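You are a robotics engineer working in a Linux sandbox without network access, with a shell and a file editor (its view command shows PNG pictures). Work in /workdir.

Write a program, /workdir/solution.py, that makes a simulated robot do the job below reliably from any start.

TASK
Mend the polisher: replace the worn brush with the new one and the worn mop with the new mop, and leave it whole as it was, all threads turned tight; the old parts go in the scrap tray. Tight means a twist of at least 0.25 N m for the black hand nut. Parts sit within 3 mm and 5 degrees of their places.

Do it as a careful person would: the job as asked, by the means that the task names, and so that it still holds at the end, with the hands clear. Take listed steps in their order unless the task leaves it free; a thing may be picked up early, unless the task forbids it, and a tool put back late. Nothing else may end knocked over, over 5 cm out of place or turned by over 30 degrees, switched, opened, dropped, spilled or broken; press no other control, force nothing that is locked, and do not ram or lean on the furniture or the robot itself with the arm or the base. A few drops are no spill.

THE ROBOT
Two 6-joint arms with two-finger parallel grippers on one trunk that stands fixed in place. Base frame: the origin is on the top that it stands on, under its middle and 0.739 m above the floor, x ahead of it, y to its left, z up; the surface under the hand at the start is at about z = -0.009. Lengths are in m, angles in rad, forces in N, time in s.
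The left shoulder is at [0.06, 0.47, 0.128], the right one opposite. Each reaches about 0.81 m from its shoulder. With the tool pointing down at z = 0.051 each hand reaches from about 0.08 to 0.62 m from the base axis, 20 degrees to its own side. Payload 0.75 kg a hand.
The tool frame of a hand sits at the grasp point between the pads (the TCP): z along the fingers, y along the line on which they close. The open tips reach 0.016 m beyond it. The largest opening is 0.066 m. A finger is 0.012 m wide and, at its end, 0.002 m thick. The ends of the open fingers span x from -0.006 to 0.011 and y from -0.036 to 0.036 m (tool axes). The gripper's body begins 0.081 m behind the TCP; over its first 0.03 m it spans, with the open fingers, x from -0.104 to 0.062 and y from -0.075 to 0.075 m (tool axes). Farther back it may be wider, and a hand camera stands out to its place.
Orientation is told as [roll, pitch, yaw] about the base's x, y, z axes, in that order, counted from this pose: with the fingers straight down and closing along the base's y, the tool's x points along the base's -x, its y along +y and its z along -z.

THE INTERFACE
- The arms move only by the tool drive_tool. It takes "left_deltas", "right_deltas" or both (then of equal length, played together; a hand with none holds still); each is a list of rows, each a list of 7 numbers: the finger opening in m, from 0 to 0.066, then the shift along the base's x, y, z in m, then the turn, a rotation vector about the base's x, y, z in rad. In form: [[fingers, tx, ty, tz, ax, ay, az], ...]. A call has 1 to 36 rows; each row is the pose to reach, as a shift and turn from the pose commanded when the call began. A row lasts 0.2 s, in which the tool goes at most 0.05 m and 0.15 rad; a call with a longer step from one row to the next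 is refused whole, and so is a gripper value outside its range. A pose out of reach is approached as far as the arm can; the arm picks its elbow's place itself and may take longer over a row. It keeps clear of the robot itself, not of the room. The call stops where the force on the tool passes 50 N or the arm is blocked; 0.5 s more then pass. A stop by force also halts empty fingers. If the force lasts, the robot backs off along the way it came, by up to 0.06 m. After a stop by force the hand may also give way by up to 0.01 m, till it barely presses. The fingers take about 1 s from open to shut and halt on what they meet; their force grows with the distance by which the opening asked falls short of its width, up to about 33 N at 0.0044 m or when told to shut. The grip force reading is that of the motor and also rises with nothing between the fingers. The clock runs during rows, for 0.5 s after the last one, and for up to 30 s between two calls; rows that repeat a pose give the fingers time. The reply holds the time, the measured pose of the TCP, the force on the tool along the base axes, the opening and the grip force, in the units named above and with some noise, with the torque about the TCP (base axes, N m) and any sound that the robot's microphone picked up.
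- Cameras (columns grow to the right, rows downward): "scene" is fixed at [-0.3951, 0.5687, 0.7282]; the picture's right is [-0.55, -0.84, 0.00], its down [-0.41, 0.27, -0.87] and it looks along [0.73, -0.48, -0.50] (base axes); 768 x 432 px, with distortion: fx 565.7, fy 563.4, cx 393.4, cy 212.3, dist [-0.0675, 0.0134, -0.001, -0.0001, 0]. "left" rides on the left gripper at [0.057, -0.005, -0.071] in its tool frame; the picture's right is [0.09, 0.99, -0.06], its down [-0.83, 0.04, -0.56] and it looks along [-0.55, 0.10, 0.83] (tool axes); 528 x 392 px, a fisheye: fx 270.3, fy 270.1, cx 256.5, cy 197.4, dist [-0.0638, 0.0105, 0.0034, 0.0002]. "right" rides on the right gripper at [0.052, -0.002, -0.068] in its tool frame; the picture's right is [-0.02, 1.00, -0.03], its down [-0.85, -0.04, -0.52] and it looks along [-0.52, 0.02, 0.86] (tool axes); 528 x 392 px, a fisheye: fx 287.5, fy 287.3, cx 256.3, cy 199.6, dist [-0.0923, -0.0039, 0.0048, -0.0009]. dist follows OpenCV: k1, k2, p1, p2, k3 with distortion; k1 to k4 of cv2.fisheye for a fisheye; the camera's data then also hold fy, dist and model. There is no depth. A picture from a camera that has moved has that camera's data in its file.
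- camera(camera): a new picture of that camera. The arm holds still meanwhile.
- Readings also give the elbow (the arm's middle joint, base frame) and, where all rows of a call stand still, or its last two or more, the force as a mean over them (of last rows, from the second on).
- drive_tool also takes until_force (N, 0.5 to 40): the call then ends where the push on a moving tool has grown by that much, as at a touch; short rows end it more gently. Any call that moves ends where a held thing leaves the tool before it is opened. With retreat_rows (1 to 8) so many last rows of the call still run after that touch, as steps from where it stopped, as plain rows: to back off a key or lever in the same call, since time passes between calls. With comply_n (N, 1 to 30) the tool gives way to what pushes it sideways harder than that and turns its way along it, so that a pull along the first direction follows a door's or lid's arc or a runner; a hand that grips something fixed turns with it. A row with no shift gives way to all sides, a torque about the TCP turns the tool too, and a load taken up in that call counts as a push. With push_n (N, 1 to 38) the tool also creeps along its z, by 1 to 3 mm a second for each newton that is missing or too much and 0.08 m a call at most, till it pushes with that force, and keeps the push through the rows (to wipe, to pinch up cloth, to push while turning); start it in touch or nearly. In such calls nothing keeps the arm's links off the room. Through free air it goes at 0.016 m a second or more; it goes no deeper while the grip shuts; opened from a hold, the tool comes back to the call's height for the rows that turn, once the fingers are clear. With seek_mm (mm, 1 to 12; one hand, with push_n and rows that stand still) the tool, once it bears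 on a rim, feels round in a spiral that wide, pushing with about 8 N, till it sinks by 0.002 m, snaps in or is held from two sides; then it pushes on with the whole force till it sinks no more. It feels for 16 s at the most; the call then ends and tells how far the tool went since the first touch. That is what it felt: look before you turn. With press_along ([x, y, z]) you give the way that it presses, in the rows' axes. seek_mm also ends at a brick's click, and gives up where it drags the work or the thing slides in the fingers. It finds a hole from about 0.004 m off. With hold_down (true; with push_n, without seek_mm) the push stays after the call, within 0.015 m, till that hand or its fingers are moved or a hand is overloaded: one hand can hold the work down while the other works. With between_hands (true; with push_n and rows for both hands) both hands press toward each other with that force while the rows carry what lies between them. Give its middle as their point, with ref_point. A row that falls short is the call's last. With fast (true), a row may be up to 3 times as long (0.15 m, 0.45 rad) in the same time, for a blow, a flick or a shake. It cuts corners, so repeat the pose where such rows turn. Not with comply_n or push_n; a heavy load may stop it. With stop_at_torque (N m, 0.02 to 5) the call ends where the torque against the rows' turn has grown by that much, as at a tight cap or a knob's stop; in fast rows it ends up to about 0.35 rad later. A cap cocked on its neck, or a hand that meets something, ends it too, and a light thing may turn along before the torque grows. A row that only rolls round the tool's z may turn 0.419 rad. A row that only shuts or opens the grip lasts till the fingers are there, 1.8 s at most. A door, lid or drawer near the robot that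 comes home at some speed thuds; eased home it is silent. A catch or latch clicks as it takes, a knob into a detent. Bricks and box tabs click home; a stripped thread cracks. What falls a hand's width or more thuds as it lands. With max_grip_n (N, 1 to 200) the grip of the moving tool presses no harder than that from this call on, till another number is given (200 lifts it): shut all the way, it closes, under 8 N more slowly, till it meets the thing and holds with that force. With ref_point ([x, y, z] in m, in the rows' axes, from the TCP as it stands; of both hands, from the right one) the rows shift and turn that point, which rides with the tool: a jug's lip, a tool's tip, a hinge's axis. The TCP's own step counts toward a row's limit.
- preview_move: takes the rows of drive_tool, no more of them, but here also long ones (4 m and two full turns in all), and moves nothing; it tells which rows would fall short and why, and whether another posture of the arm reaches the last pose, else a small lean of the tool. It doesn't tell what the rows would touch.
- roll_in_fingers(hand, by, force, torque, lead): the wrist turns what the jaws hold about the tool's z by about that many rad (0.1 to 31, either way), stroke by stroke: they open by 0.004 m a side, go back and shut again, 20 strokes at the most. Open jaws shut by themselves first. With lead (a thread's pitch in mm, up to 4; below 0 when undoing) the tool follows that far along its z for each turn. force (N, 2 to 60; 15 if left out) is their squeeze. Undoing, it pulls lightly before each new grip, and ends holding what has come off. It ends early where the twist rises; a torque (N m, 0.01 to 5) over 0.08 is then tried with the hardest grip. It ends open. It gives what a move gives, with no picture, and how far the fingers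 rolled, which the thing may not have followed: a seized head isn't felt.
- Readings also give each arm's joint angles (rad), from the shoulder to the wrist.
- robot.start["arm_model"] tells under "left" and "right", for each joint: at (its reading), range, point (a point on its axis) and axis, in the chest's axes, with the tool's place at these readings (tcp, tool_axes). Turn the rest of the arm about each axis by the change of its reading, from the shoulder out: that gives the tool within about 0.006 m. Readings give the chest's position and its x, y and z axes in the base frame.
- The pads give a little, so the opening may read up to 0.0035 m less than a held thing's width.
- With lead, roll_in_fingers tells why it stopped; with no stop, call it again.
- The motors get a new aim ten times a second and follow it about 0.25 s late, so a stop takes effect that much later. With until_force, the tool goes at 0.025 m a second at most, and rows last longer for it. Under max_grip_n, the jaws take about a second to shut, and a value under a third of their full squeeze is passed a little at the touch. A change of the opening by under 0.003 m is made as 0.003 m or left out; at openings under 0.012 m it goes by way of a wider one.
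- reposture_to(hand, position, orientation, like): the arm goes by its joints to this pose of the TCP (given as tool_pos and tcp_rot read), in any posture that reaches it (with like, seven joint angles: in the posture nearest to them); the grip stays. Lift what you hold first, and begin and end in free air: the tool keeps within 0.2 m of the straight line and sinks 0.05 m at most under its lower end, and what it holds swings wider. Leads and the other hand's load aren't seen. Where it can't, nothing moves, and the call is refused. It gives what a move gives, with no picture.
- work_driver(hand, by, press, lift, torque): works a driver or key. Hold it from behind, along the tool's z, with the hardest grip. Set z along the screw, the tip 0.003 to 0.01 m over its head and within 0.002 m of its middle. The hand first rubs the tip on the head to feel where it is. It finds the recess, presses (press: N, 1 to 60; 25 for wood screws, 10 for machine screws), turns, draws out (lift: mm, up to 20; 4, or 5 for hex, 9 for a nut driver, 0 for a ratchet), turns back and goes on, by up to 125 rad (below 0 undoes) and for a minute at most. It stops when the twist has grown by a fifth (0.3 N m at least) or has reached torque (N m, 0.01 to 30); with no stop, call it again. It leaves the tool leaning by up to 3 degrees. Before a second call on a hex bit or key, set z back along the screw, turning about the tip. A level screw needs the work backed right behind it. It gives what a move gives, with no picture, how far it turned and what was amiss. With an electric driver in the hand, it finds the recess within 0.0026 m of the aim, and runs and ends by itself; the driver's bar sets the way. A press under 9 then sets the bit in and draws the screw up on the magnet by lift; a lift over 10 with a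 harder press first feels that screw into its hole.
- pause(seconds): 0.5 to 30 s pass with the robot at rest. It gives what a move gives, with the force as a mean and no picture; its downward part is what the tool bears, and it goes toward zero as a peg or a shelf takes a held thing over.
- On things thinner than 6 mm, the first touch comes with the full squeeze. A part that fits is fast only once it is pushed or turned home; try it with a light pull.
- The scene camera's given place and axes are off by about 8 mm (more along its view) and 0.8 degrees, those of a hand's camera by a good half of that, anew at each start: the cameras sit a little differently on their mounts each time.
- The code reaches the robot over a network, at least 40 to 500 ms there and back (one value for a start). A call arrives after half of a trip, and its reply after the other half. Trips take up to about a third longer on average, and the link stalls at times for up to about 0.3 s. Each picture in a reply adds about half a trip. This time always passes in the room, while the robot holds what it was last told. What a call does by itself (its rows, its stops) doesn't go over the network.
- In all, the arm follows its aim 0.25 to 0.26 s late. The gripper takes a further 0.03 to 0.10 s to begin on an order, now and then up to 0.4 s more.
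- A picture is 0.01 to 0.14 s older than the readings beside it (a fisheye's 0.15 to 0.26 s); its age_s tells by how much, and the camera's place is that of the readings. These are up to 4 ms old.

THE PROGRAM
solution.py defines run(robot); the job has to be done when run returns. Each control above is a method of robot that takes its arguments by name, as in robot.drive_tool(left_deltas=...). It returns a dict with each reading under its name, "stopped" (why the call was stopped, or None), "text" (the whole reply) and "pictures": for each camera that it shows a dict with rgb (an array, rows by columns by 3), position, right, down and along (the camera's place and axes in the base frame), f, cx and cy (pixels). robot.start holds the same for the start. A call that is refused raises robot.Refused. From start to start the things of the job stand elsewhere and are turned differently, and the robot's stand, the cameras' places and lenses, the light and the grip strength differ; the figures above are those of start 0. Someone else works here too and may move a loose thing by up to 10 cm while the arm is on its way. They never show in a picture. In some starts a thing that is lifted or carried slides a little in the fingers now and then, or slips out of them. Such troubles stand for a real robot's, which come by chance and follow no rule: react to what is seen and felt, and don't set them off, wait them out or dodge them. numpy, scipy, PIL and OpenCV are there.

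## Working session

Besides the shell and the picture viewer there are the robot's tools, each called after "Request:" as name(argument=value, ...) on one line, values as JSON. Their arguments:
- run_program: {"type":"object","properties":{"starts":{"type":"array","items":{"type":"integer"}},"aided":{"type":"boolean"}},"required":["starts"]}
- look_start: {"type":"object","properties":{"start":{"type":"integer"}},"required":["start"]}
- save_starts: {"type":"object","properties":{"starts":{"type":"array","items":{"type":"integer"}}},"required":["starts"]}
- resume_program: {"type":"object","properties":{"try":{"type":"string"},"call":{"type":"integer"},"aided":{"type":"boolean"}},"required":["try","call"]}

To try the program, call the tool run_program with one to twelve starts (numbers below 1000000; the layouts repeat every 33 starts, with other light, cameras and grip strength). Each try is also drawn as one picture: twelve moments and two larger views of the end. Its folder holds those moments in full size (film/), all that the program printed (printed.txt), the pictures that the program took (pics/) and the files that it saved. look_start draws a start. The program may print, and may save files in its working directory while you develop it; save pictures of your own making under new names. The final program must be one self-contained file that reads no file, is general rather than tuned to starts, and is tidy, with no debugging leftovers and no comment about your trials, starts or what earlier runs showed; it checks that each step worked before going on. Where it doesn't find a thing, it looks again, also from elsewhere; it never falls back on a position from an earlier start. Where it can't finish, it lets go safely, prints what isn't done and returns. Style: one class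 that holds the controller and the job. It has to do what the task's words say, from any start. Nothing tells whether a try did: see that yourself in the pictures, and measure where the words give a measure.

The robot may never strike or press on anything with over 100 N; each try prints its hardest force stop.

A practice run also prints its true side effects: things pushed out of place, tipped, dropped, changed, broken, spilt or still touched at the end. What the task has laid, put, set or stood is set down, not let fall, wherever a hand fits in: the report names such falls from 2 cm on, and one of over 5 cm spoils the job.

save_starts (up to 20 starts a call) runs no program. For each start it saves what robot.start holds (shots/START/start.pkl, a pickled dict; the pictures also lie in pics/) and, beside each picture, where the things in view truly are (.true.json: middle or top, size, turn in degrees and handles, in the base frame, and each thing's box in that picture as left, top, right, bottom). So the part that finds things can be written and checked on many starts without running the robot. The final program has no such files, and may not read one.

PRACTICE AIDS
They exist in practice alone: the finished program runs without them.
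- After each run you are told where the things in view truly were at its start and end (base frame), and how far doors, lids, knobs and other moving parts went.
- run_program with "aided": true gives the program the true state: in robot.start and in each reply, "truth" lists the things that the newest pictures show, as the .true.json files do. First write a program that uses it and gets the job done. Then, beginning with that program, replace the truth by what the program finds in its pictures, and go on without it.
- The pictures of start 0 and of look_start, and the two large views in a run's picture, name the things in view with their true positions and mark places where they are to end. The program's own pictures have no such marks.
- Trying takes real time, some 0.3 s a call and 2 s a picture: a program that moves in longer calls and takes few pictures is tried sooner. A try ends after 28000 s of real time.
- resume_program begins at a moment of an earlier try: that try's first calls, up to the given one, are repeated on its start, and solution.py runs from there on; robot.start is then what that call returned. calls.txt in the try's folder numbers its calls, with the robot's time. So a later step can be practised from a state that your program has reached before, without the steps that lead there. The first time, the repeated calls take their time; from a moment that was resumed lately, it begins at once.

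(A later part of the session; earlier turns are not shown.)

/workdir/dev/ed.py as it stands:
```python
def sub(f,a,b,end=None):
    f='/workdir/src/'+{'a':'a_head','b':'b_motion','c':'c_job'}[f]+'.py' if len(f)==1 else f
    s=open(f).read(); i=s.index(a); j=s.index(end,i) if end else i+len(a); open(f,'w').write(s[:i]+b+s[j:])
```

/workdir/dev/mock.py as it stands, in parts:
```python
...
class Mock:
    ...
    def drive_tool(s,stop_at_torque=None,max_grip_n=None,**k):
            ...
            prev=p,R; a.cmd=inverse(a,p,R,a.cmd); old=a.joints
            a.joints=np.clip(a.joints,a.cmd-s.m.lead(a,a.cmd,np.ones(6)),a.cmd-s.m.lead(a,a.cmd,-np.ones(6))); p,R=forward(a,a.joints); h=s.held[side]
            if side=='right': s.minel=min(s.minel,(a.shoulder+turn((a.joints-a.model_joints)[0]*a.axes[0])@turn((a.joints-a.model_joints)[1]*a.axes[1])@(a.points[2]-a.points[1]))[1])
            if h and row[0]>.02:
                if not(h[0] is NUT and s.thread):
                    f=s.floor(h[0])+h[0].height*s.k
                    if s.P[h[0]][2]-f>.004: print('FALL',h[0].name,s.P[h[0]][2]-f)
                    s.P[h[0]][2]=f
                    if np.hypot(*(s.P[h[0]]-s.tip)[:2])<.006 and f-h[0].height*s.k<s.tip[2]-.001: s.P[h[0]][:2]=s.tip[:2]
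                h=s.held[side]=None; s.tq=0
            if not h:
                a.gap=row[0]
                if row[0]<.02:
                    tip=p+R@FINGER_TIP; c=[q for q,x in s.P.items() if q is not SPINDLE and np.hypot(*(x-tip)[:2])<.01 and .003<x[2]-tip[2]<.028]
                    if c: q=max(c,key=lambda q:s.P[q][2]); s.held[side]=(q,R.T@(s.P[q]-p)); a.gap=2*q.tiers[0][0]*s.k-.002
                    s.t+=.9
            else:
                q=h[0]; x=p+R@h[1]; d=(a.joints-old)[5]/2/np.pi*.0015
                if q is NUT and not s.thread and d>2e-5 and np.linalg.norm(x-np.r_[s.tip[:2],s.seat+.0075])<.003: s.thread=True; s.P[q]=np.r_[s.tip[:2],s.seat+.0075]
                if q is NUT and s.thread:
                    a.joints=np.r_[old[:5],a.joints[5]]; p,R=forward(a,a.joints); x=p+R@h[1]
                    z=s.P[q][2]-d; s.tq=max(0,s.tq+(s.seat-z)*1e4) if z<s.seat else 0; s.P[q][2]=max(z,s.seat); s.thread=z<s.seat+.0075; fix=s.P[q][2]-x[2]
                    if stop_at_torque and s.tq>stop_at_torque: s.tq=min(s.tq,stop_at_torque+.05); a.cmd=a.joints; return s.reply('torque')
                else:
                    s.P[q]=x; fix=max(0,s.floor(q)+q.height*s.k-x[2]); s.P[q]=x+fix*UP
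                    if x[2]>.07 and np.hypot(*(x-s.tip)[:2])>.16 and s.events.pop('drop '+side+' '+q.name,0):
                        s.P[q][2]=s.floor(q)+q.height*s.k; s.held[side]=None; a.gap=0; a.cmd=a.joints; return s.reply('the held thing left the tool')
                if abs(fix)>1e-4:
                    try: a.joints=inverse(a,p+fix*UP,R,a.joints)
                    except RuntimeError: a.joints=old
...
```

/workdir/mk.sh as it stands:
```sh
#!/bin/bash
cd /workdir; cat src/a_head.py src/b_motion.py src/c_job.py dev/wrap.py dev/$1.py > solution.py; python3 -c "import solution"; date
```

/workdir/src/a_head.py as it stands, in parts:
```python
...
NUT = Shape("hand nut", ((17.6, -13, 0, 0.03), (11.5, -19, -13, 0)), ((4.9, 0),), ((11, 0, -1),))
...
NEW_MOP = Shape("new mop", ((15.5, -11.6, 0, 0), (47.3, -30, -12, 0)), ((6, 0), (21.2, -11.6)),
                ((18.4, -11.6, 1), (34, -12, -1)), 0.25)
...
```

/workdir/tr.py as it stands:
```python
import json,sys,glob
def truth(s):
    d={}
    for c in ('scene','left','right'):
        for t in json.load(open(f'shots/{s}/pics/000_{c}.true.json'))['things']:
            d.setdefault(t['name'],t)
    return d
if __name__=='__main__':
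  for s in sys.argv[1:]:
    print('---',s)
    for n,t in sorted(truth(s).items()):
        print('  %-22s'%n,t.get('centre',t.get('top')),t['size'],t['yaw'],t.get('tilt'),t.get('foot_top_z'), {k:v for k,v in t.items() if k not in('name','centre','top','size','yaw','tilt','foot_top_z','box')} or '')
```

```bash
cd /workdir && grep -v "^    " /tmp/mock/notes.txt | grep -B25 -A12 -m1 "nut isn't on" | cut -c1-220
```

```text
541 706.2 stack [ 0.317  -0.058   0.2     0.9685] [(3, 0.51, 0.0), (4, 0.68, 0.0)] rise nan
541 706.2 CHECKPOINT mount ['flange'] 23:50:04
547 714.4 lying hand nut [ 0.1139 -0.17    0.009   0.      0.    ] [0.5688] [0.] (array([ 0.114, -0.17 ,  0.009]), 0, 0, 0)
551 720.0 grasp p [ 0.1145 -0.1671  0.0078] e [ 0.1 -0.1 -0.5] [-0. -0.  0.] F [0 0 0] T [0 0 0] gap 0.04809191514216498 [ 0.114 -0.17   0.009] 0 0 0
554 723.1 inhand hand nut [-0.2 -0.1  0.5 -0.  -0.   7.5] [0.9182] (array([ 0.114, -0.17 ,  0.021]), 0, 0, 0)
555 727.0 CHECKPOINT over spindle 23:50:05
556 727.0 inhand hand nut [-0.1 -0.   0.1 -0.   0.  24.4] [0.9187] (array([ 0.317, -0.058,  0.24 ]), 0, 0, 0)
559 730.9 lower 5.6 [0. 0.] p [ 0.3187 -0.0552  0.2156] F [0 0 0] T [0 0 0] gap 0.03209200968523003 [ 0.317 -0.058  0.217] 0 0 0
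560 732.0 lower 1.6 [0. 0.] p [ 0.3187 -0.0552  0.2116] F [0 0 0] T [0 0 0] gap 0.03209200968523003 [ 0.317 -0.058  0.213] 0 0 0
561 733.1 lower 0.3 [0. 0.] p [ 0.3187 -0.0552  0.2103] F [0 0 0] T [0 0 0] gap 0.03209200968523003 [ 0.317 -0.058  0.212] 0 0 0
570 741.8 stack [ 0.317  -0.058   0.2002  0.9685] [(4, 0.33, 0.0), (5, 0.93, 0.92)] rise 7.6894690968259685
575 747.4 stack [ 0.317  -0.0581  0.2     0.9685] [(5, 0.88, 0.9)] rise 7.832145921149683
575 747.4 CHECKPOINT at nut 23:50:05
579 754.1 stroke 2.40 twist 0.00 q6 1.20 rise 7.8 pol 0 p [ 0.3175 -0.0571  0.2115] F [0 0 0] T [0 0 0] gap 0.03209200968523003 [ 0.317 -0.057  0.212] 0 0 0
583 757.6 stack [ 0.317  -0.058   0.2     0.9685] [(5, 0.87, 0.92)] rise 7.749169662789001
587 764.3 stroke 2.40 twist 0.00 q6 1.20 rise 7.7 pol 0 p [ 0.3181 -0.0561  0.2116] F [0 0 0] T [0 0 0] gap 0.03209200968523003 [ 0.318 -0.055  0.212] 0 0 0
591 767.8 stack [ 0.317  -0.0581  0.2     0.9685] [(5, 0.87, 0.47)] rise 18.32475319053669
597 776.9 stroke 2.40 twist 0.00 q6 1.20 rise 18.3 pol 0 p [ 0.3172 -0.0577  0.2196] F [0 0 0] T [0 0 0] gap 0.03209200968523003 [ 0.318 -0.061  0.216] 0 0 0
601 780.4 stack [ 0.317  -0.058   0.2     0.9685] [(5, 0.86, 0.92)] rise 7.678648199583392
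606 788.2 stroke 2.40 twist 0.00 q6 1.20 rise 7.7 pol 0 p [ 0.3178 -0.0567  0.2116] F [0 0 0] T [0 0 0] gap 0.03209200968523003 [ 0.318 -0.056  0.212] 0 0 0
610 791.7 stack [ 0.317  -0.058   0.2     0.9685] [(5, 0.88, 0.92)] rise 7.729305027893847
614 798.4 stroke 2.40 twist 0.00 q6 1.20 rise 7.7 pol 0 p [ 0.3184 -0.0557  0.2119] F [0 0 0] T [0 0 0] gap 0.03209200968523003 [ 0.318 -0.054  0.212] 0 0 0
618 801.9 stack [ 0.3169 -0.058   0.2     0.9685] [(5, 0.85, 0.36)] rise 19.038310920274782
624 811.0 stroke 2.40 twist 0.00 q6 1.20 rise 19.0 pol 0 p [ 0.3183 -0.0557  0.2156] F [0 0 0] T [0 0 0] gap 0.03209200968523003 [ 0.32  -0.06   0.212] 0 0 0
628 814.5 stack [ 0.317  -0.058   0.2     0.9685] [(5, 0.0, 0.2)] rise 15.927130659998184
628 814.5 TROUBLE the nut isn't on the spindle
Traceback (most recent call last):
  File "/workdir/solution.py", line 1226, in attempt
  File "/workdir/solution.py", line 1197, in fasten
  File "/workdir/solution.py", line 1132, in run_nut_down
  File "/workdir/solution.py", line 1069, in face_nut
RuntimeError: the nut isn't on the spindle
628 814.5 CHECKPOINT trouble 23:50:06
642 832.9 stack [ 0.317  -0.058   0.1998  0.9685] [(4, 0.35, 0.0), (5, 0.0, 0.28)] rise nan
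648 840.9 lying hand nut [ 0.1391 -0.1485  0.0219  0.1099  0.1558] [0.0291] [-0.1054] (array([ 0.32 , -0.06 ,  0.218]), 0, 0, 0)
648 840.9 lying hand nut [ 0.2397 -0.0486  0.0255  0.1393 -0.1203] [0.1049] [0.4144] (array([ 0.32 , -0.06 ,  0.218]), 0, 0, 0)
654 848.3 lying hand nut [ 0.3636 -0.3125  0.0327 -0.1459 -0.2359] [0.8247] [-1.0984] (array([ 0.32 , -0.06 ,  0.218]), 0, 0, 0)
660 854.7 lying hand nut [ 0.2691 -0.321   0.0179 -0.     -0.    ] [0.5651] [-0.2718] (array([ 0.32 , -0.06 ,  0.218]), 0, 0, 0)
```

```bash
cd /workdir && python3 - <<'E'
import sys; sys.path.insert(0,'dev')
from ed import sub
sub('dev/mock.py',"s.P[h[0]][:2]=s.tip[:2]\n","s.P[h[0]][:2]=s.tip[:2]; s.thread=s.thread or h[0] is NUT\n")
E
EV="{'move new mop':(-.05,.05),'drop left new brush':1,'drop right worn mop':1}" python3 dev/mock.py 6 17; grep -v "^    " /tmp/mock/notes.txt | grep -B5 -A12 -m1 "TROUBLE step" | cut -c1-220
```

```text
Trouble: the nut doesn't come off.
Trouble: the worn mop slipped out of the fingers.
Trouble: the new brush slipped out of the fingers.
Trouble: the nut doesn't get tight.
Trouble: the nut doesn't get tight.
Trouble: the nut doesn't get tight.
Trouble: the nut doesn't get tight.
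Not done: screw the hand nut on tight.
6 t 2245 pics 190 elbow -0.509 on: ['flange', 'hand nut', 'new brush', 'new mop'] rise 0.0 cpu 36
Trouble: the nut doesn't come off.
Trouble: the worn mop slipped out of the fingers.
Trouble: the new brush slipped out of the fingers.
Trouble: the nut doesn't get tight.
Trouble: the nut doesn't get tight.
Trouble: the nut doesn't get tight.
Trouble: the nut doesn't get tight.
Not done: screw the hand nut on tight.
17 t 2219 pics 194 elbow -0.509 on: ['flange', 'hand nut', 'new brush', 'new mop'] rise 0.0 cpu 37
```

```bash
cd /workdir && grep -v "^    " /tmp/mock/notes.txt | grep -B4 -m1 "TROUBLE the nut doesn't come" | cut -c1-200;  grep -m8 tighten /tmp/mock/notes.txt | cut -c1-150; grep -v "^    " /tmp/mock/notes.txt | grep -B2 -m1 "run down" | cut -c1-200
```

```text
521 635.8 stack [0.339  0.018  0.217  1.0219] [(5, 0.89, 0.92)] rise 7.356907270082512
528 645.5 stroke -0.98 twist 0.00 q6 -0.49 rise 7.4 pol 0 p [0.3379 0.016  0.2317] F [0 0 0] T [0 0 0] gap 0.03396707021791767 [0.337 0.018 0.229] 0 0 0
531 647.7 stack [0.339  0.018  0.217  1.0219] [(5, 0.89, 0.92)] rise 7.320341837636768
539 658.5 stroke -0.98 twist 0.00 q6 -0.49 rise 7.3 pol 0 p [0.3378 0.0159 0.2289] F [0 0 0] T [0 0 0] gap 0.03396707021791767 [0.337 0.018 0.229] 0 0 0
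540 659.4 TROUBLE the nut doesn't come off
1106 1398.6 tighten twist 0.00 q6 -0.270 lag 0.001 pol 0 p [0.3386 0.0173 0.221 ] F [0 0 0] T [0 0 0] gap 0.03396707021791767 [0.339 0.018 0.222] 0 0 
1107 1399.7 tighten twist 0.00 q6 -0.240 lag 0.001 pol 0 p [0.3386 0.0173 0.221 ] F [0 0 0] T [0 0 0] gap 0.03396707021791767 [0.339 0.018 0.222] 0 0 
1108 1400.8 tighten twist 0.00 q6 -0.210 lag 0.001 pol 0 p [0.3386 0.0173 0.221 ] F [0 0 0] T [0 0 0] gap 0.03396707021791767 [0.339 0.018 0.222] 0 0 
1109 1401.9 tighten twist 0.00 q6 -0.180 lag 0.001 pol 0 p [0.3386 0.0173 0.221 ] F [0 0 0] T [0 0 0] gap 0.03396707021791767 [0.339 0.018 0.222] 0 0 
1110 1403.0 tighten twist 0.00 q6 -0.150 lag 0.001 pol 0 p [0.3386 0.0173 0.221 ] F [0 0 0] T [0 0 0] gap 0.03396707021791767 [0.339 0.018 0.222] 0 0 
1111 1404.1 tighten twist 0.00 q6 -0.120 lag 0.001 pol 0 p [0.3386 0.0173 0.221 ] F [0 0 0] T [0 0 0] gap 0.03396707021791767 [0.339 0.018 0.222] 0 0 
1112 1405.2 tighten twist 0.00 q6 -0.090 lag 0.001 pol 0 p [0.3386 0.0173 0.221 ] F [0 0 0] T [0 0 0] gap 0.03396707021791767 [0.339 0.018 0.222] 0 0 
1113 1406.3 tighten twist 0.00 q6 -0.060 lag 0.001 pol 0 p [0.3386 0.0173 0.221 ] F [0 0 0] T [0 0 0] gap 0.03396707021791767 [0.339 0.018 0.222] 0 0 
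1096 1387.5 stroke 5.80 twist 0.19 q6 -0.19 rise 0.6 pol 0 p [0.3386 0.0174 0.222 ] F [0 0 0] T [0.  0.  0.2] gap 0.03396707021791767 [0.339 0.018 0.222] 0 0 0
1101 1392.4 stack [0.339  0.018  0.217  1.0219] [(5, 0.86, 0.91)] rise 0.041225433660840416
1102 1393.7 CHECKPOINT run down 23:51:41
```

```bash
cd /workdir && python3 - <<'E'
import sys; sys.path.insert(0,'dev')
from ed import sub
sub('dev/mock.py',"s.thread or h[0] is NUT\n","s.thread or (h[0] is NUT and NEW_MOP in s.P and np.hypot(*(s.P[NEW_MOP]-s.tip)[:2])<.006)\n")
sub('dev/mock.py',"*1e4) if z<s.seat else 0","*1e4) if z<s.seat+1e-7 else 0")
E
EV="{'move new mop':(-.05,.05),'drop left new brush':1,'drop right worn mop':1}" python3 dev/mock.py 6 17; ./mk.sh x8
```

```text
Trouble: the worn mop slipped out of the fingers.
Trouble: the new brush slipped out of the fingers.
The polisher is mended.
6 t 870 pics 127 elbow -0.509 on: ['flange', 'hand nut', 'new brush', 'new mop'] rise 0.0 cpu 32
Trouble: the worn mop slipped out of the fingers.
Trouble: the new brush slipped out of the fingers.
The polisher is mended.
17 t 973 pics 137 elbow -0.509 on: ['flange', 'hand nut', 'new brush', 'new mop'] rise 0.0 cpu 33
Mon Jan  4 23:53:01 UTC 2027
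```

Request:
run_program(starts=[17,22,0,8], aided=true)

```text
start 17: the program ran to its end; ended at 1452 s after 956 calls; force stops 0; side effects: bp nut is still touched; bp nut was turned back after it was tightened; picture: runs/019_start17/film.png
truly, at the start (base frame, m): black disc brush middle [0.339, 0.018, 0.107], turned -66.0 degrees; new brush middle [0.288, 0.148, 0.024], turned 78.0 degrees; new mop middle [0.201, 0.33, 0.022], turned -18.0 degrees; steel flange middle [0.339, 0.018, 0.196], turned -66.0 degrees; black hand nut middle [0.339, 0.018, 0.212], turned -66.0 degrees; worn brush middle [0.339, 0.018, 0.142], turned -66.0 degrees; worn mop middle [0.339, 0.018, 0.175], turned -66.0 degrees; scrap top [0.351, -0.31, 0.01], turned 95.0 degrees; scrap tray middle [0.351, -0.31, 0.02], turned 95.0 degrees; shoe polisher middle [0.339, 0.018, 0.112], turned -66.0 degrees; polisher work board middle [0.324, -0.002, 0.002], turned -85.0 degrees
truly, at the end (base frame, m): black disc brush middle [0.338, 0.016, 0.107], turned -67.0 degrees; new brush middle [0.338, 0.016, 0.142], turned -10.0 degrees; new mop middle [0.338, 0.016, 0.174], turned -122.0 degrees; steel flange middle [0.338, 0.017, 0.196], turned 144.0 degrees; black hand nut middle [0.338, 0.016, 0.213], turned 174.0 degrees; worn brush middle [0.308, -0.319, 0.028], turned -94.0 degrees; worn mop middle [0.407, -0.309, 0.026], turned -102.0 degrees; scrap top [0.351, -0.311, 0.01], turned 95.0 degrees; shoe polisher middle [0.338, 0.016, 0.112], turned -66.0 degrees; polisher work board middle [0.324, -0.003, 0.002], turned -85.0 degrees; polisher leaflet middle [0.552, 0.314, 0.13], turned -85.0 degrees; scrap tray middle [0.351, -0.311, 0.02], turned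 95.0 degrees
Trouble: the fingers didn't get the flange.
The polisher is mended.

start 22: the program ran to its end; ended at 1116 s after 809 calls; force stops 0; side effects: bp nut is still touched; picture: runs/019_start22/film.png
truly, at the start (base frame, m): black disc brush middle [0.337, -0.038, 0.101], turned -99.0 degrees; new brush middle [0.236, 0.143, 0.019], turned -165.0 degrees; new mop middle [0.252, 0.279, 0.017], turned 114.0 degrees; steel flange middle [0.337, -0.038, 0.189], turned -99.0 degrees; black hand nut middle [0.337, -0.038, 0.204], turned -99.0 degrees; worn brush middle [0.337, -0.038, 0.136], turned -99.0 degrees; worn mop middle [0.337, -0.038, 0.168], turned -99.0 degrees; scrap top [0.302, -0.333, 0.006], turned 88.0 degrees; shoe polisher middle [0.337, -0.038, 0.106], turned -99.0 degrees; polisher work board middle [0.315, -0.029, -0.002], turned -92.0 degrees; scrap tray middle [0.302, -0.333, 0.016], turned 88.0 degrees; polisher leaflet middle [0.585, 0.279, 0.126], turned -94.0 degrees
truly, at the end (base frame, m): black disc brush middle [0.337, -0.037, 0.101], turned -99.0 degrees; new brush middle [0.337, -0.037, 0.136], turned 146.0 degrees; new mop middle [0.337, -0.037, 0.167], turned 49.0 degrees; steel flange middle [0.338, -0.037, 0.189], turned -101.0 degrees; black hand nut middle [0.337, -0.037, 0.204], turned 175.0 degrees; worn brush middle [0.253, -0.332, 0.023], turned -123.0 degrees; worn mop middle [0.359, -0.335, 0.021], turned -133.0 degrees; shoe polisher middle [0.337, -0.037, 0.106], turned -99.0 degrees; polisher work board middle [0.315, -0.028, -0.002], turned -92.0 degrees; scrap tray middle [0.303, -0.332, 0.016], turned 88.0 degrees; polisher leaflet middle [0.585, 0.279, 0.126],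 turned -94.0 degrees
The polisher is mended.

start 0: the program ran to its end; ended at 1014 s after 785 calls; force stops 0; side effects: bp nut is still touched; picture: runs/019_start0/film.png
truly, at the start (base frame, m): black disc brush middle [0.338, 0.01, 0.101], turned -84.0 degrees; new brush middle [0.255, 0.159, 0.018], turned 169.0 degrees; new mop middle [0.221, 0.411, 0.01], turned -98.0 degrees; steel flange middle [0.338, 0.01, 0.19], turned -84.0 degrees; black hand nut middle [0.338, 0.01, 0.206], turned 2.0 degrees; worn brush middle [0.338, 0.01, 0.136], turned -84.0 degrees; worn mop middle [0.338, 0.01, 0.169], turned -84.0 degrees; scrap top [0.364, -0.294, 0.004], turned 99.0 degrees; scrap tray middle [0.364, -0.294, 0.015], turned 99.0 degrees; shoe polisher middle [0.338, 0.01, 0.106], turned -84.0 degrees; polisher leaflet middle [0.559, 0.319, 0.124], turned -86.0 degrees; polisher work board middle [0.333, 0.002, -0.004], turned -84.0 degrees
truly, at the end (base frame, m): black disc brush middle [0.338, 0.01, 0.101], turned -85.0 degrees; new brush middle [0.338, 0.01, 0.136], turned 112.0 degrees; new mop middle [0.338, 0.01, 0.168], turned 174.0 degrees; steel flange middle [0.338, 0.01, 0.19], turned -50.0 degrees; black hand nut middle [0.338, 0.01, 0.206], turned -41.0 degrees; worn brush middle [0.313, -0.301, 0.022], turned -111.0 degrees; worn mop middle [0.416, -0.286, 0.02], turned -117.0 degrees; scrap top [0.365, -0.294, 0.004], turned 99.0 degrees; shoe polisher middle [0.338, 0.01, 0.106], turned -84.0 degrees; polisher work board middle [0.333, 0.003, -0.004], turned -84.0 degrees; polisher leaflet middle [0.559, 0.319, 0.124], turned -86.0 degrees; scrap tray middle [0.365, -0.294, 0.015], turned 99.0 degrees
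The polisher is mended.

start 8: the program ran to its end; ended at 1190 s after 863 calls; force stops 0; side effects: bp nut is still touched; picture: runs/019_start8/film.png
truly, at the start (base frame, m): black disc brush middle [0.336, -0.002, 0.094], turned -88.0 degrees; new brush middle [0.298, 0.193, 0.018], turned -83.0 degrees; new mop middle [0.233, 0.454, 0.007], turned 10.0 degrees; steel flange middle [0.336, -0.002, 0.176], turned -88.0 degrees; black hand nut middle [0.336, -0.003, 0.19], turned -88.0 degrees; worn brush middle [0.336, -0.002, 0.126], turned -88.0 degrees; worn mop middle [0.336, -0.002, 0.156], turned -88.0 degrees; scrap top [0.329, -0.297, 0.006], turned 92.0 degrees; scrap tray middle [0.329, -0.297, 0.015], turned 92.0 degrees; shoe polisher middle [0.336, -0.003, 0.098], turned -88.0 degrees; polisher work board middle [0.326, -0.003, -0.003], turned -88.0 degrees; polisher leaflet middle [0.581, 0.325, 0.125], turned -87.0 degrees
truly, at the end (base frame, m): black disc brush middle [0.336, -0.002, 0.094], turned -88.0 degrees; new brush middle [0.337, -0.002, 0.126], turned -143.0 degrees; new mop middle [0.336, -0.002, 0.155], turned -98.0 degrees; steel flange middle [0.336, -0.002, 0.175], turned -98.0 degrees; black hand nut middle [0.336, -0.002, 0.19], turned -96.0 degrees; worn brush middle [0.282, -0.294, 0.022], turned -113.0 degrees; worn mop middle [0.387, -0.296, 0.02], turned -119.0 degrees; scrap top [0.33, -0.297, 0.006], turned 92.0 degrees; shoe polisher middle [0.336, -0.002, 0.098], turned -88.0 degrees; polisher work board middle [0.327, -0.003, -0.003], turned -88.0 degrees; scrap tray middle [0.33, -0.297, 0.015], turned 92.0 degrees; polisher leaflet middle [0.581, 0.325, 0.125], turned -87.0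 degrees
Trouble: the new brush slipped out of the fingers.
Trouble: the new brush slipped out of the fingers.
The polisher is mended.
```

```bash
cd /workdir; for s in 17 22 0 8; do echo "== $s"; grep -E "tighten|loosen" runs/019_start$s/notes.txt | awk '{printf "%s %s tw%s q%s lag%s", $1,substr($3,1,1),$5,$7,$9; if($3=="tighten") printf " pol%s",$11; printf " yaw%s | ", $(NF-1)}'; echo; done
```

```text
== 17
803 t tw0.07 q-0.278 lag0.014 pol-66.0 yaw-85.0 | 804 t tw0.06 q-0.248 lag0.014 pol-66.0 yaw-86.0 | 805 t tw0.08 q-0.222 lag0.018 pol-66.0 yaw-88.0 | 806 t tw0.14 q-0.188 lag0.014 pol-66.0 yaw-90.0 | 807 t tw0.09 q-0.159 lag0.015 pol-66.0 yaw-91.0 | 808 t tw0.12 q-0.125 lag0.011 pol-66.0 yaw-93.0 | 809 t tw0.11 q-0.099 lag0.015 pol-66.0 yaw-95.0 | 810 t tw0.11 q-0.069 lag0.015 pol-66.0 yaw-96.0 | 811 t tw0.08 q-0.033 lag0.009 pol-66.0 yaw-98.0 | 812 t tw0.09 q-0.003 lag0.009 pol-66.0 yaw-100.0 | 813 t tw0.12 q0.022 lag0.014 pol-66.0 yaw-101.0 | 814 t tw0.11 q0.052 lag0.014 pol-66.0 yaw-103.0 | 815 t tw0.09 q0.080 lag0.016 pol-66.0 yaw-104.0 | 816 t tw0.07 q0.114 lag0.012 pol-66.0 yaw-106.0 | 817 t tw0.15 q0.138 lag0.018 pol-66.0 yaw-108.0 | 818 t tw0.16 q0.175 lag0.011 pol-66.0 yaw-109.0 | 819 t tw0.15 q0.197 lag0.019 pol-66.0 yaw-111.0 | 820 t tw0.15 q0.229 lag0.017 pol-66.0 yaw-113.0 | 821 t tw0.13 q0.260 lag0.016 pol-66.0 yaw-114.0 | 822 t tw0.13 q0.294 lag0.012 pol-66.0 yaw-116.0 | 823 t tw0.14 q0.312 lag0.024 pol-66.0 yaw-117.0 | 829 t tw0.13 q-0.280 lag0.018 pol-66.0 yaw-118.0 | 830 t tw0.11 q-0.247 lag0.015 pol-66.0 yaw-120.0 | 831 t tw0.12 q-0.215 lag0.013 pol-66.0 yaw-122.0 | 832 t tw0.14 q-0.185 lag0.014 pol-66.0 yaw-124.0 | 833 t tw0.13 q-0.157 lag0.016 pol-66.0 yaw-125.0 | 834 t tw0.12 q-0.127 lag0.015 pol-66.0 yaw-127.0 | 835 t tw0.08 q-0.091 lag0.009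 pol-66.0 yaw-129.0 | 836 t tw0.13 q-0.066 lag0.014 pol-66.0 yaw-130.0 | 837 t tw0.05 q-0.034 lag0.013 pol-66.0 yaw-132.0 | 838 t tw0.09 q-0.000 lag0.009 pol-66.0 yaw-134.0 | 839 t tw0.04 q0.024 lag0.014 pol-66.0 yaw-135.0 | 840 t tw0.10 q0.056 lag0.013 pol-66.0 yaw-137.0 | 841 t tw0.08 q0.088 lag0.011 pol-66.0 yaw-139.0 | 842 t tw0.09 q0.113 lag0.015 pol-66.0 yaw-140.0 | 843 t tw0.13 q0.150 lag0.008 pol-66.0 yaw-142.0 | 844 t tw0.14 q0.171 lag0.017 pol-66.0 yaw-143.0 | 845 t tw0.14 q0.208 lag0.010 pol-66.0 yaw-145.0 | 846 t tw0.11 q0.230 lag0.018 pol-66.0 yaw-146.0 | 847 t tw0.09 q0.269 lag0.009 pol-66.0 yaw-148.0 | 848 t tw0.08 q0.294 lag0.015 pol-66.0 yaw-150.0 | 854 t tw0.10 q-0.279 lag0.015 pol-66.0 yaw-151.0 | 855 t tw0.04 q-0.240 lag0.007 pol-66.0 yaw-153.0 | 856 t tw0.04 q-0.215 lag0.011 pol-66.0 yaw-155.0 | 857 t tw0.07 q-0.192 lag0.019 pol-66.0 yaw-156.0 | 858 t tw0.15 q-0.160 lag0.016 pol-66.0 yaw-158.0 | 859 t tw0.16 q-0.131 lag0.017 pol-66.0 yaw-159.0 | 860 t tw0.13 q-0.103 lag0.019 pol-66.0 yaw-161.0 | 861 t tw0.14 q-0.071 lag0.018 pol-66.0 yaw-162.0 | 862 t tw0.16 q-0.040 lag0.016 pol-66.0 yaw-164.0 | 863 t tw0.13 q-0.012 lag0.018 pol-66.0 yaw-166.0 | 864 t tw0.16 q0.015 lag0.022 pol-66.0 yaw-167.0 | 865 t tw0.14 q0.042 lag0.024 pol-66.0 yaw-169.0 | 866 t tw0.16 q0.080 lag0.016 pol-66.0 yaw-171.0 | 867 t tw0.13 q0.113 lag0.014 pol-66.0 yaw-172.0 | 868 t tw0.16 q0.144 lag0.013 pol-66.0 yaw-174.0 | 869 t tw0.07 q0.170 lag0.017 pol-66.0 yaw-175.0 | 870 t tw0.14 q0.201 lag0.016 pol-66.0 yaw-177.0 | 871 t tw0.14 q0.230 lag0.016 pol-66.0 yaw-179.0 | 872 t tw0.14 q0.263 lag0.013 pol-66.0 yaw180.0 | 873 t tw0.11 q0.290 lag0.016 pol-66.0 yaw178.0 | 874 t tw0.14 q0.318 lag0.019 pol-66.0 yaw177.0 | 880 t tw0.21 q-0.277 lag0.021 pol-66.0 yaw175.0 | 881 t tw0.15 q-0.244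 lag0.018 pol-66.0 yaw174.0 | 882 t tw0.18 q-0.214 lag0.018 pol-66.0 yaw172.0 | 883 t tw0.14 q-0.183 lag0.016 pol-66.0 yaw170.0 | 884 t tw0.21 q-0.152 lag0.016 pol-66.0 yaw168.0 | 885 t tw0.14 q-0.124 lag0.018 pol-66.0 yaw167.0 | 886 t tw0.15 q-0.094 lag0.018 pol-66.0 yaw165.0 | 887 t tw0.14 q-0.065 lag0.019 pol-66.0 yaw164.0 | 888 t tw0.16 q-0.037 lag0.020 pol-66.0 yaw162.0 | 889 t tw0.17 q-0.002 lag0.016 pol-66.0 yaw160.0 | 890 t tw0.14 q0.026 lag0.018 pol-66.0 yaw159.0 | 891 t tw0.18 q0.054 lag0.019 pol-66.0 yaw157.0 | 892 t tw0.19 q0.080 lag0.023 pol-66.0 yaw156.0 | 893 t tw0.35 q0.099 lag0.035 pol-66.0 yaw155.0 | 894 t tw0.36 q0.112 lag0.042 pol-66.0 yaw154.0 | 895 t tw0.41 q0.127 lag0.047 pol-66.0 yaw153.0 | 896 t tw0.47 q0.145 lag0.049 pol-66.0 yaw152.0 | 897 t tw0.42 q0.168 lag0.046 pol-66.0 yaw151.0 | 898 t tw0.49 q0.185 lag0.049 pol-66.0 yaw150.0 | 935 l tw-0.08 q-0.007 lag-0.014 yaw151.0 | 936 l tw-0.12 q-0.023 lag-0.018 yaw152.0 | 937 l tw-0.18 q-0.042 lag-0.018 yaw153.0 | 938 l tw-0.17 q-0.061 lag-0.020 yaw154.0 | 939 l tw-0.15 q-0.086 lag-0.015 yaw155.0 | 940 l tw-0.14 q-0.109 lag-0.012 yaw156.0 | 941 l tw-0.22 q-0.124 lag-0.017 yaw157.0 | 942 l tw-0.15 q-0.143 lag-0.018 yaw158.0 | 943 l tw-0.09 q-0.162 lag-0.019 yaw159.0 | 944 l tw-0.16 q-0.181 lag-0.019 yaw160.0 | 945 l tw-0.17 q-0.199 lag-0.021 yaw161.0 | 946 l tw-0.18 q-0.223 lag-0.018 yaw163.0 | 947 l tw-0.19 q-0.238 lag-0.023 yaw164.0 | 948 l tw-0.17 q-0.264 lag-0.017 yaw165.0 | 949 l tw-0.17 q-0.280 lag-0.021 yaw166.0 | 950 l tw-0.12 q-0.299 lag-0.021 yaw167.0 | 951 l tw-0.17 q-0.323 lag-0.017 yaw168.0 | 952 l tw-0.15 q-0.344 lag-0.017 yaw170.0 | 953 l tw-0.10 q-0.364 lag-0.017 yaw171.0 | 954 l tw-0.12 q-0.384 lag-0.017 yaw172.0 | 955 l tw-0.14 q-0.403 lag-0.018 yaw173.0 | 956 l tw-0.12 q-0.422 lag-0.019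 yaw174.0 | 
== 22
751 t tw0.22 q-0.306 lag0.035 pol-99.0 yaw153.0 | 752 t tw0.52 q-0.305 lag0.064 pol-99.0 yaw152.0 | 753 t tw0.59 q-0.290 lag0.069 pol-99.0 yaw152.0 | 788 l tw-0.23 q0.000 lag-0.019 yaw151.0 | 789 l tw-0.32 q-0.002 lag-0.037 yaw152.0 | 790 l tw-0.45 q-0.003 lag-0.056 yaw152.0 | 791 l tw-0.51 q-0.020 lag-0.058 yaw153.0 | 792 l tw-0.51 q-0.051 lag-0.048 yaw154.0 | 793 l tw-0.47 q-0.071 lag-0.047 yaw155.0 | 794 l tw-0.46 q-0.094 lag-0.045 yaw157.0 | 795 l tw-0.42 q-0.119 lag-0.040 yaw158.0 | 796 l tw-0.40 q-0.141 lag-0.037 yaw159.0 | 797 l tw-0.36 q-0.161 lag-0.037 yaw160.0 | 798 l tw-0.33 q-0.185 lag-0.034 yaw162.0 | 799 l tw-0.28 q-0.209 lag-0.029 yaw163.0 | 800 l tw-0.30 q-0.227 lag-0.032 yaw164.0 | 801 l tw-0.26 q-0.254 lag-0.024 yaw166.0 | 802 l tw-0.26 q-0.274 lag-0.025 yaw167.0 | 803 l tw-0.23 q-0.297 lag-0.022 yaw168.0 | 804 l tw-0.25 q-0.317 lag-0.022 yaw169.0 | 805 l tw-0.16 q-0.337 lag-0.022 yaw170.0 | 806 l tw-0.22 q-0.361 lag-0.017 yaw172.0 | 807 l tw-0.15 q-0.380 lag-0.018 yaw173.0 | 808 l tw-0.22 q-0.400 lag-0.019 yaw174.0 | 809 l tw-0.20 q-0.419 lag-0.020 yaw175.0 | 
== 0
727 t tw0.28 q-0.305 lag0.030 pol-84.0 yaw-62.0 | 728 t tw0.45 q-0.304 lag0.049 pol-84.0 yaw-62.0 | 729 t tw0.52 q-0.291 lag0.056 pol-84.0 yaw-63.0 | 764 l tw-0.23 q-0.005 lag-0.023 yaw-63.0 | 765 l tw-0.38 q-0.007 lag-0.041 yaw-63.0 | 766 l tw-0.51 q-0.017 lag-0.051 yaw-62.0 | 767 l tw-0.45 q-0.040 lag-0.048 yaw-61.0 | 768 l tw-0.44 q-0.057 lag-0.051 yaw-60.0 | 769 l tw-0.39 q-0.084 lag-0.044 yaw-59.0 | 770 l tw-0.38 q-0.101 lag-0.048 yaw-58.0 | 771 l tw-0.37 q-0.120 lag-0.048 yaw-57.0 | 772 l tw-0.34 q-0.147 lag-0.041 yaw-56.0 | 773 l tw-0.33 q-0.171 lag-0.037 yaw-55.0 | 774 l tw-0.36 q-0.187 lag-0.041 yaw-54.0 | 775 l tw-0.31 q-0.209 lag-0.039 yaw-53.0 | 776 l tw-0.34 q-0.239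 lag-0.029 yaw-51.0 | 777 l tw-0.34 q-0.252 lag-0.036 yaw-50.0 | 778 l tw-0.25 q-0.272 lag-0.036 yaw-49.0 | 779 l tw-0.28 q-0.293 lag-0.035 yaw-48.0 | 780 l tw-0.26 q-0.314 lag-0.034 yaw-47.0 | 781 l tw-0.24 q-0.337 lag-0.031 yaw-46.0 | 782 l tw-0.29 q-0.356 lag-0.032 yaw-45.0 | 783 l tw-0.24 q-0.380 lag-0.028 yaw-43.0 | 784 l tw-0.20 q-0.396 lag-0.032 yaw-42.0 | 785 l tw-0.23 q-0.415 lag-0.033 yaw-41.0 | 
== 8
805 t tw0.28 q-0.305 lag0.029 pol-88.0 yaw-119.0 | 806 t tw0.38 q-0.302 lag0.046 pol-88.0 yaw-119.0 | 807 t tw0.46 q-0.286 lag0.050 pol-88.0 yaw-119.0 | 808 t tw0.48 q-0.264 lag0.048 pol-88.0 yaw-119.0 | 842 l tw-0.25 q-0.003 lag-0.025 yaw-119.0 | 843 l tw-0.38 q-0.007 lag-0.041 yaw-119.0 | 844 l tw-0.47 q-0.022 lag-0.046 yaw-118.0 | 845 l tw-0.44 q-0.043 lag-0.045 yaw-117.0 | 846 l tw-0.42 q-0.063 lag-0.045 yaw-116.0 | 847 l tw-0.42 q-0.083 lag-0.045 yaw-115.0 | 848 l tw-0.39 q-0.107 lag-0.041 yaw-114.0 | 849 l tw-0.39 q-0.128 lag-0.040 yaw-113.0 | 850 l tw-0.33 q-0.154 lag-0.034 yaw-111.0 | 851 l tw-0.31 q-0.173 lag-0.035 yaw-110.0 | 852 l tw-0.28 q-0.194 lag-0.034 yaw-109.0 | 853 l tw-0.27 q-0.220 lag-0.028 yaw-108.0 | 854 l tw-0.29 q-0.234 lag-0.034 yaw-107.0 | 855 l tw-0.27 q-0.260 lag-0.028 yaw-106.0 | 856 l tw-0.21 q-0.279 lag-0.030 yaw-105.0 | 857 l tw-0.23 q-0.297 lag-0.031 yaw-104.0 | 858 l tw-0.22 q-0.318 lag-0.030 yaw-102.0 | 859 l tw-0.21 q-0.342 lag-0.026 yaw-101.0 | 860 l tw-0.21 q-0.365 lag-0.023 yaw-100.0 | 861 l tw-0.19 q-0.386 lag-0.022 yaw-99.0 | 862 l tw-0.17 q-0.409 lag-0.020 yaw-97.0 | 863 l tw-0.10 q-0.431 lag-0.017 yaw-96.0 | 
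```

```bash
cd /workdir && cat dev/nt.sh; dev/nt.sh 019_start17 690 802 'stroke|stack|STOP|CHECK' | cut -c1-190; dev/nt.sh 019_start17 886 935 'tighten|stack|CHECK|loosen' | cut -c1-200
```

```text
#!/bin/bash
# nt.sh RUN from to [regex]
awk -v a=$2 -v b=$3 '$1+0>=a && $1+0<=b' /workdir/runs/$1/notes.txt | grep -E "${4:-.}" | sed -E 's/ p \[[^]]*\]//; s/ T \[[^]]*\]//; s/  +/ /g; s/\[ /[/g; s/(\.[0-9]{4})[0-9]+/\1/g; s/, /,/g; s/\b0\.([0-9])/.\1/g' | cut -c1-200
691 1069.2 stack [.3423 .0179 .2159 1.0268] [(5,.79,.83)] rise 7.7708
695 1076.6 stroke .96 twist .09 q6 .47 rise 7.8 pol -66.0 F [9.1 13.8 14.5] gap .0349 [.339,.018,.22] [.21,.23] 32.0 0
699 1080.9 stack [.3419 .0181 .2159 1.0268] [(5,.81,.85)] rise 7.6400
705 1090.7 stroke .96 twist .12 q6 .47 rise 7.6 pol -66.0 F [-4.9 -7.3 -.2] gap .0364 [.339,.018,.22] [.21,.23] -19.0 0
709 1095.2 stack [.3421 .0181 .2159 1.0268] [(5,.83,.85)] rise 7.1259
713 1102.4 stroke .96 twist .09 q6 .47 rise 7.1 pol -66.0 F [4.8 10.7 11.6] gap .0349 [.339,.018,.22] [.21,.23] -73.0 0
717 1106.5 stack [.3421 .018 .2159 1.0268] [(5,.83,.77)] rise 7.1680
722 1115.0 stroke .96 twist .03 q6 .47 rise 7.2 pol -66.0 F [6.3 12.1 10.9] gap .0365 [.339,.018,.22] [.21,.229] -124.0 0
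726 1118.6 stack [.3421 .0182 .2159 1.0268] [(5,.81,.78)] rise 6.9119
732 1128.1 stroke .96 twist .06 q6 .47 rise 6.9 pol -66.0 F [8.4 14.7 14.1] gap .0349 [.339,.018,.219] [.21,.229] -179.0 0
736 1131.8 stack [.3419 .0181 .2159 1.0268] [(5,.82,.76)] rise 6.5811
750 1157.6 stroke 5.80 twist .06 q6 2.90 rise 6.6 pol -66.0 F [1.9 3.4 2.2] gap .0317 [.339,.018,.218] [.208,.228] -141.0 0
754 1162.9 stack [.3424 .0182 .2159 1.0268] [(5,.82,.73)] rise 5.3906
763 1181.1 stroke 5.80 twist .04 q6 2.90 rise 5.4 pol -66.0 F [-3.9 -5.6 -.8] gap .0346 [.339,.017,.217] [.207,.226] -106.0 0
767 1186.4 stack [.3422 .018 .2159 1.0268] [(5,.78,.78)] rise 3.5997
772 1201.3 stroke 5.80 twist .03 q6 2.90 rise 3.6 pol -66.0 F [10.3 18.7 11.1] gap .0322 [.339,.017,.215] [.205,.225] -69.0 0
776 1206.7 stack [.3421 .0177 .2159 1.0268] [(5,.69,.74)] rise 1.8174
782 1222.2 stroke 5.80 twist .13 q6 2.89 rise 1.8 pol -66.0 F [-8. -13.1 -6.5] gap .0338 [.339,.017,.214] [.204,.224] -31.0 0
786 1227.5 stack [.3421 .0172 .2159 1.0268] [(5,.74,.64)] rise .7283
790 1235.7 STOP stopped in row 4 (right hand): the torque grew by the amount asked; the commanded pose is now the measured one ['drive','follow','follow','roll','stroke','run_nut_down']
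790 1235.7 stroke 5.80 twist -.07 q6 -1.89 rise .7 pol -66.0 F [-6.9 -12.7 -1.6] gap .0328 [.339,.017,.214] [.204,.223] -84.0 0
795 1241.0 stack [.3424 .0172 .2159 1.0268] [(5,.68,.62)] rise .9119
799 1246.5 CHECKPOINT run down 00:21:07
886 1357.1 tighten twist .15 q6 -.094 lag .018 pol -66.0 F [7.5 14.3 20.2] gap .0333 [.339,.016,.213] [.203,.223] 165.0 0
887 1358.4 tighten twist .14 q6 -.065 lag .019 pol -66.0 F [8.2 14.2 21.1] gap .0333 [.339,.016,.213] [.203,.223] 164.0 0
888 1359.6 tighten twist .16 q6 -.037 lag .020 pol -66.0 F [-2.3 -3.8 7.9] gap .0333 [.339,.016,.213] [.203,.223] 162.0 0
889 1360.8 tighten twist .17 q6 -.002 lag .016 pol -66.0 F [-7.4 -13.7 6.6] gap .0331 [.339,.016,.213] [.203,.223] 160.0 0
890 1362.0 tighten twist .14 q6 .026 lag .018 pol -66.0 F [4.8 9.9 17.7] gap .0331 [.339,.016,.213] [.203,.223] 159.0 0
891 1363.3 tighten twist .18 q6 .054 lag .019 pol -66.0 F [-4.4 -7.6 7.7] gap .0331 [.339,.016,.213] [.203,.223] 157.0 0
892 1364.5 tighten twist .19 q6 .080 lag .023 pol -66.0 F [7.2 12.1 20. ] gap .0331 [.339,.016,.213] [.203,.223] 156.0 0
893 1365.7 tighten twist .35 q6 .099 lag .035 pol -66.0 F [8.6 14.8 20.1] gap .0331 [.339,.016,.213] [.203,.223] 155.0 0
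894 1366.9 tighten twist .36 q6 .112 lag .042 pol -66.0 F [8. 16.3 20.3] gap .0331 [.339,.016,.213] [.203,.223] 154.0 0
895 1368.2 tighten twist .41 q6 .127 lag .047 pol -66.0 F [-6. -9.5 6. ] gap .0331 [.339,.016,.213] [.203,.223] 153.0 0
896 1369.4 tighten twist .47 q6 .145 lag .049 pol -66.0 F [-6.5 -11.1 4.5] gap .0331 [.339,.016,.213] [.203,.223] 152.0 0
897 1370.6 tighten twist .42 q6 .168 lag .046 pol -66.0 F [6.5 11.6 18.2] gap .0331 [.338,.016,.213] [.203,.223] 151.0 0
898 1371.9 tighten twist .49 q6 .185 lag .049 pol -66.0 F [-6.1 -11.1 5.6] gap .0331 [.338,.016,.213] [.203,.223] 150.0 0
909 1387.6 stack [.3414 .0169 .2151 1.0268] [(4,.39,.0),(5,.77,.66)] rise .3360
909 1387.6 CHECKPOINT fasten ['hand nut'] 00:28:43
917 1400.6 CHECKPOINT free_hands [] 00:28:49
923 1410.2 stack [.3413 .0169 .2152 1.0268] [(4,.4,.0),(5,.78,.66)] rise .5282
931 1420.1 stack [.3415 .0168 .2159 1.0268] [(5,.71,.69)] rise .2859
935 1425.8 loosen twist -.08 q6 -.007 lag -.014 F [-7.7 -11.4 3.8] gap .0356 [.338,.016,.213] [.203,.223] 151.0 0
```

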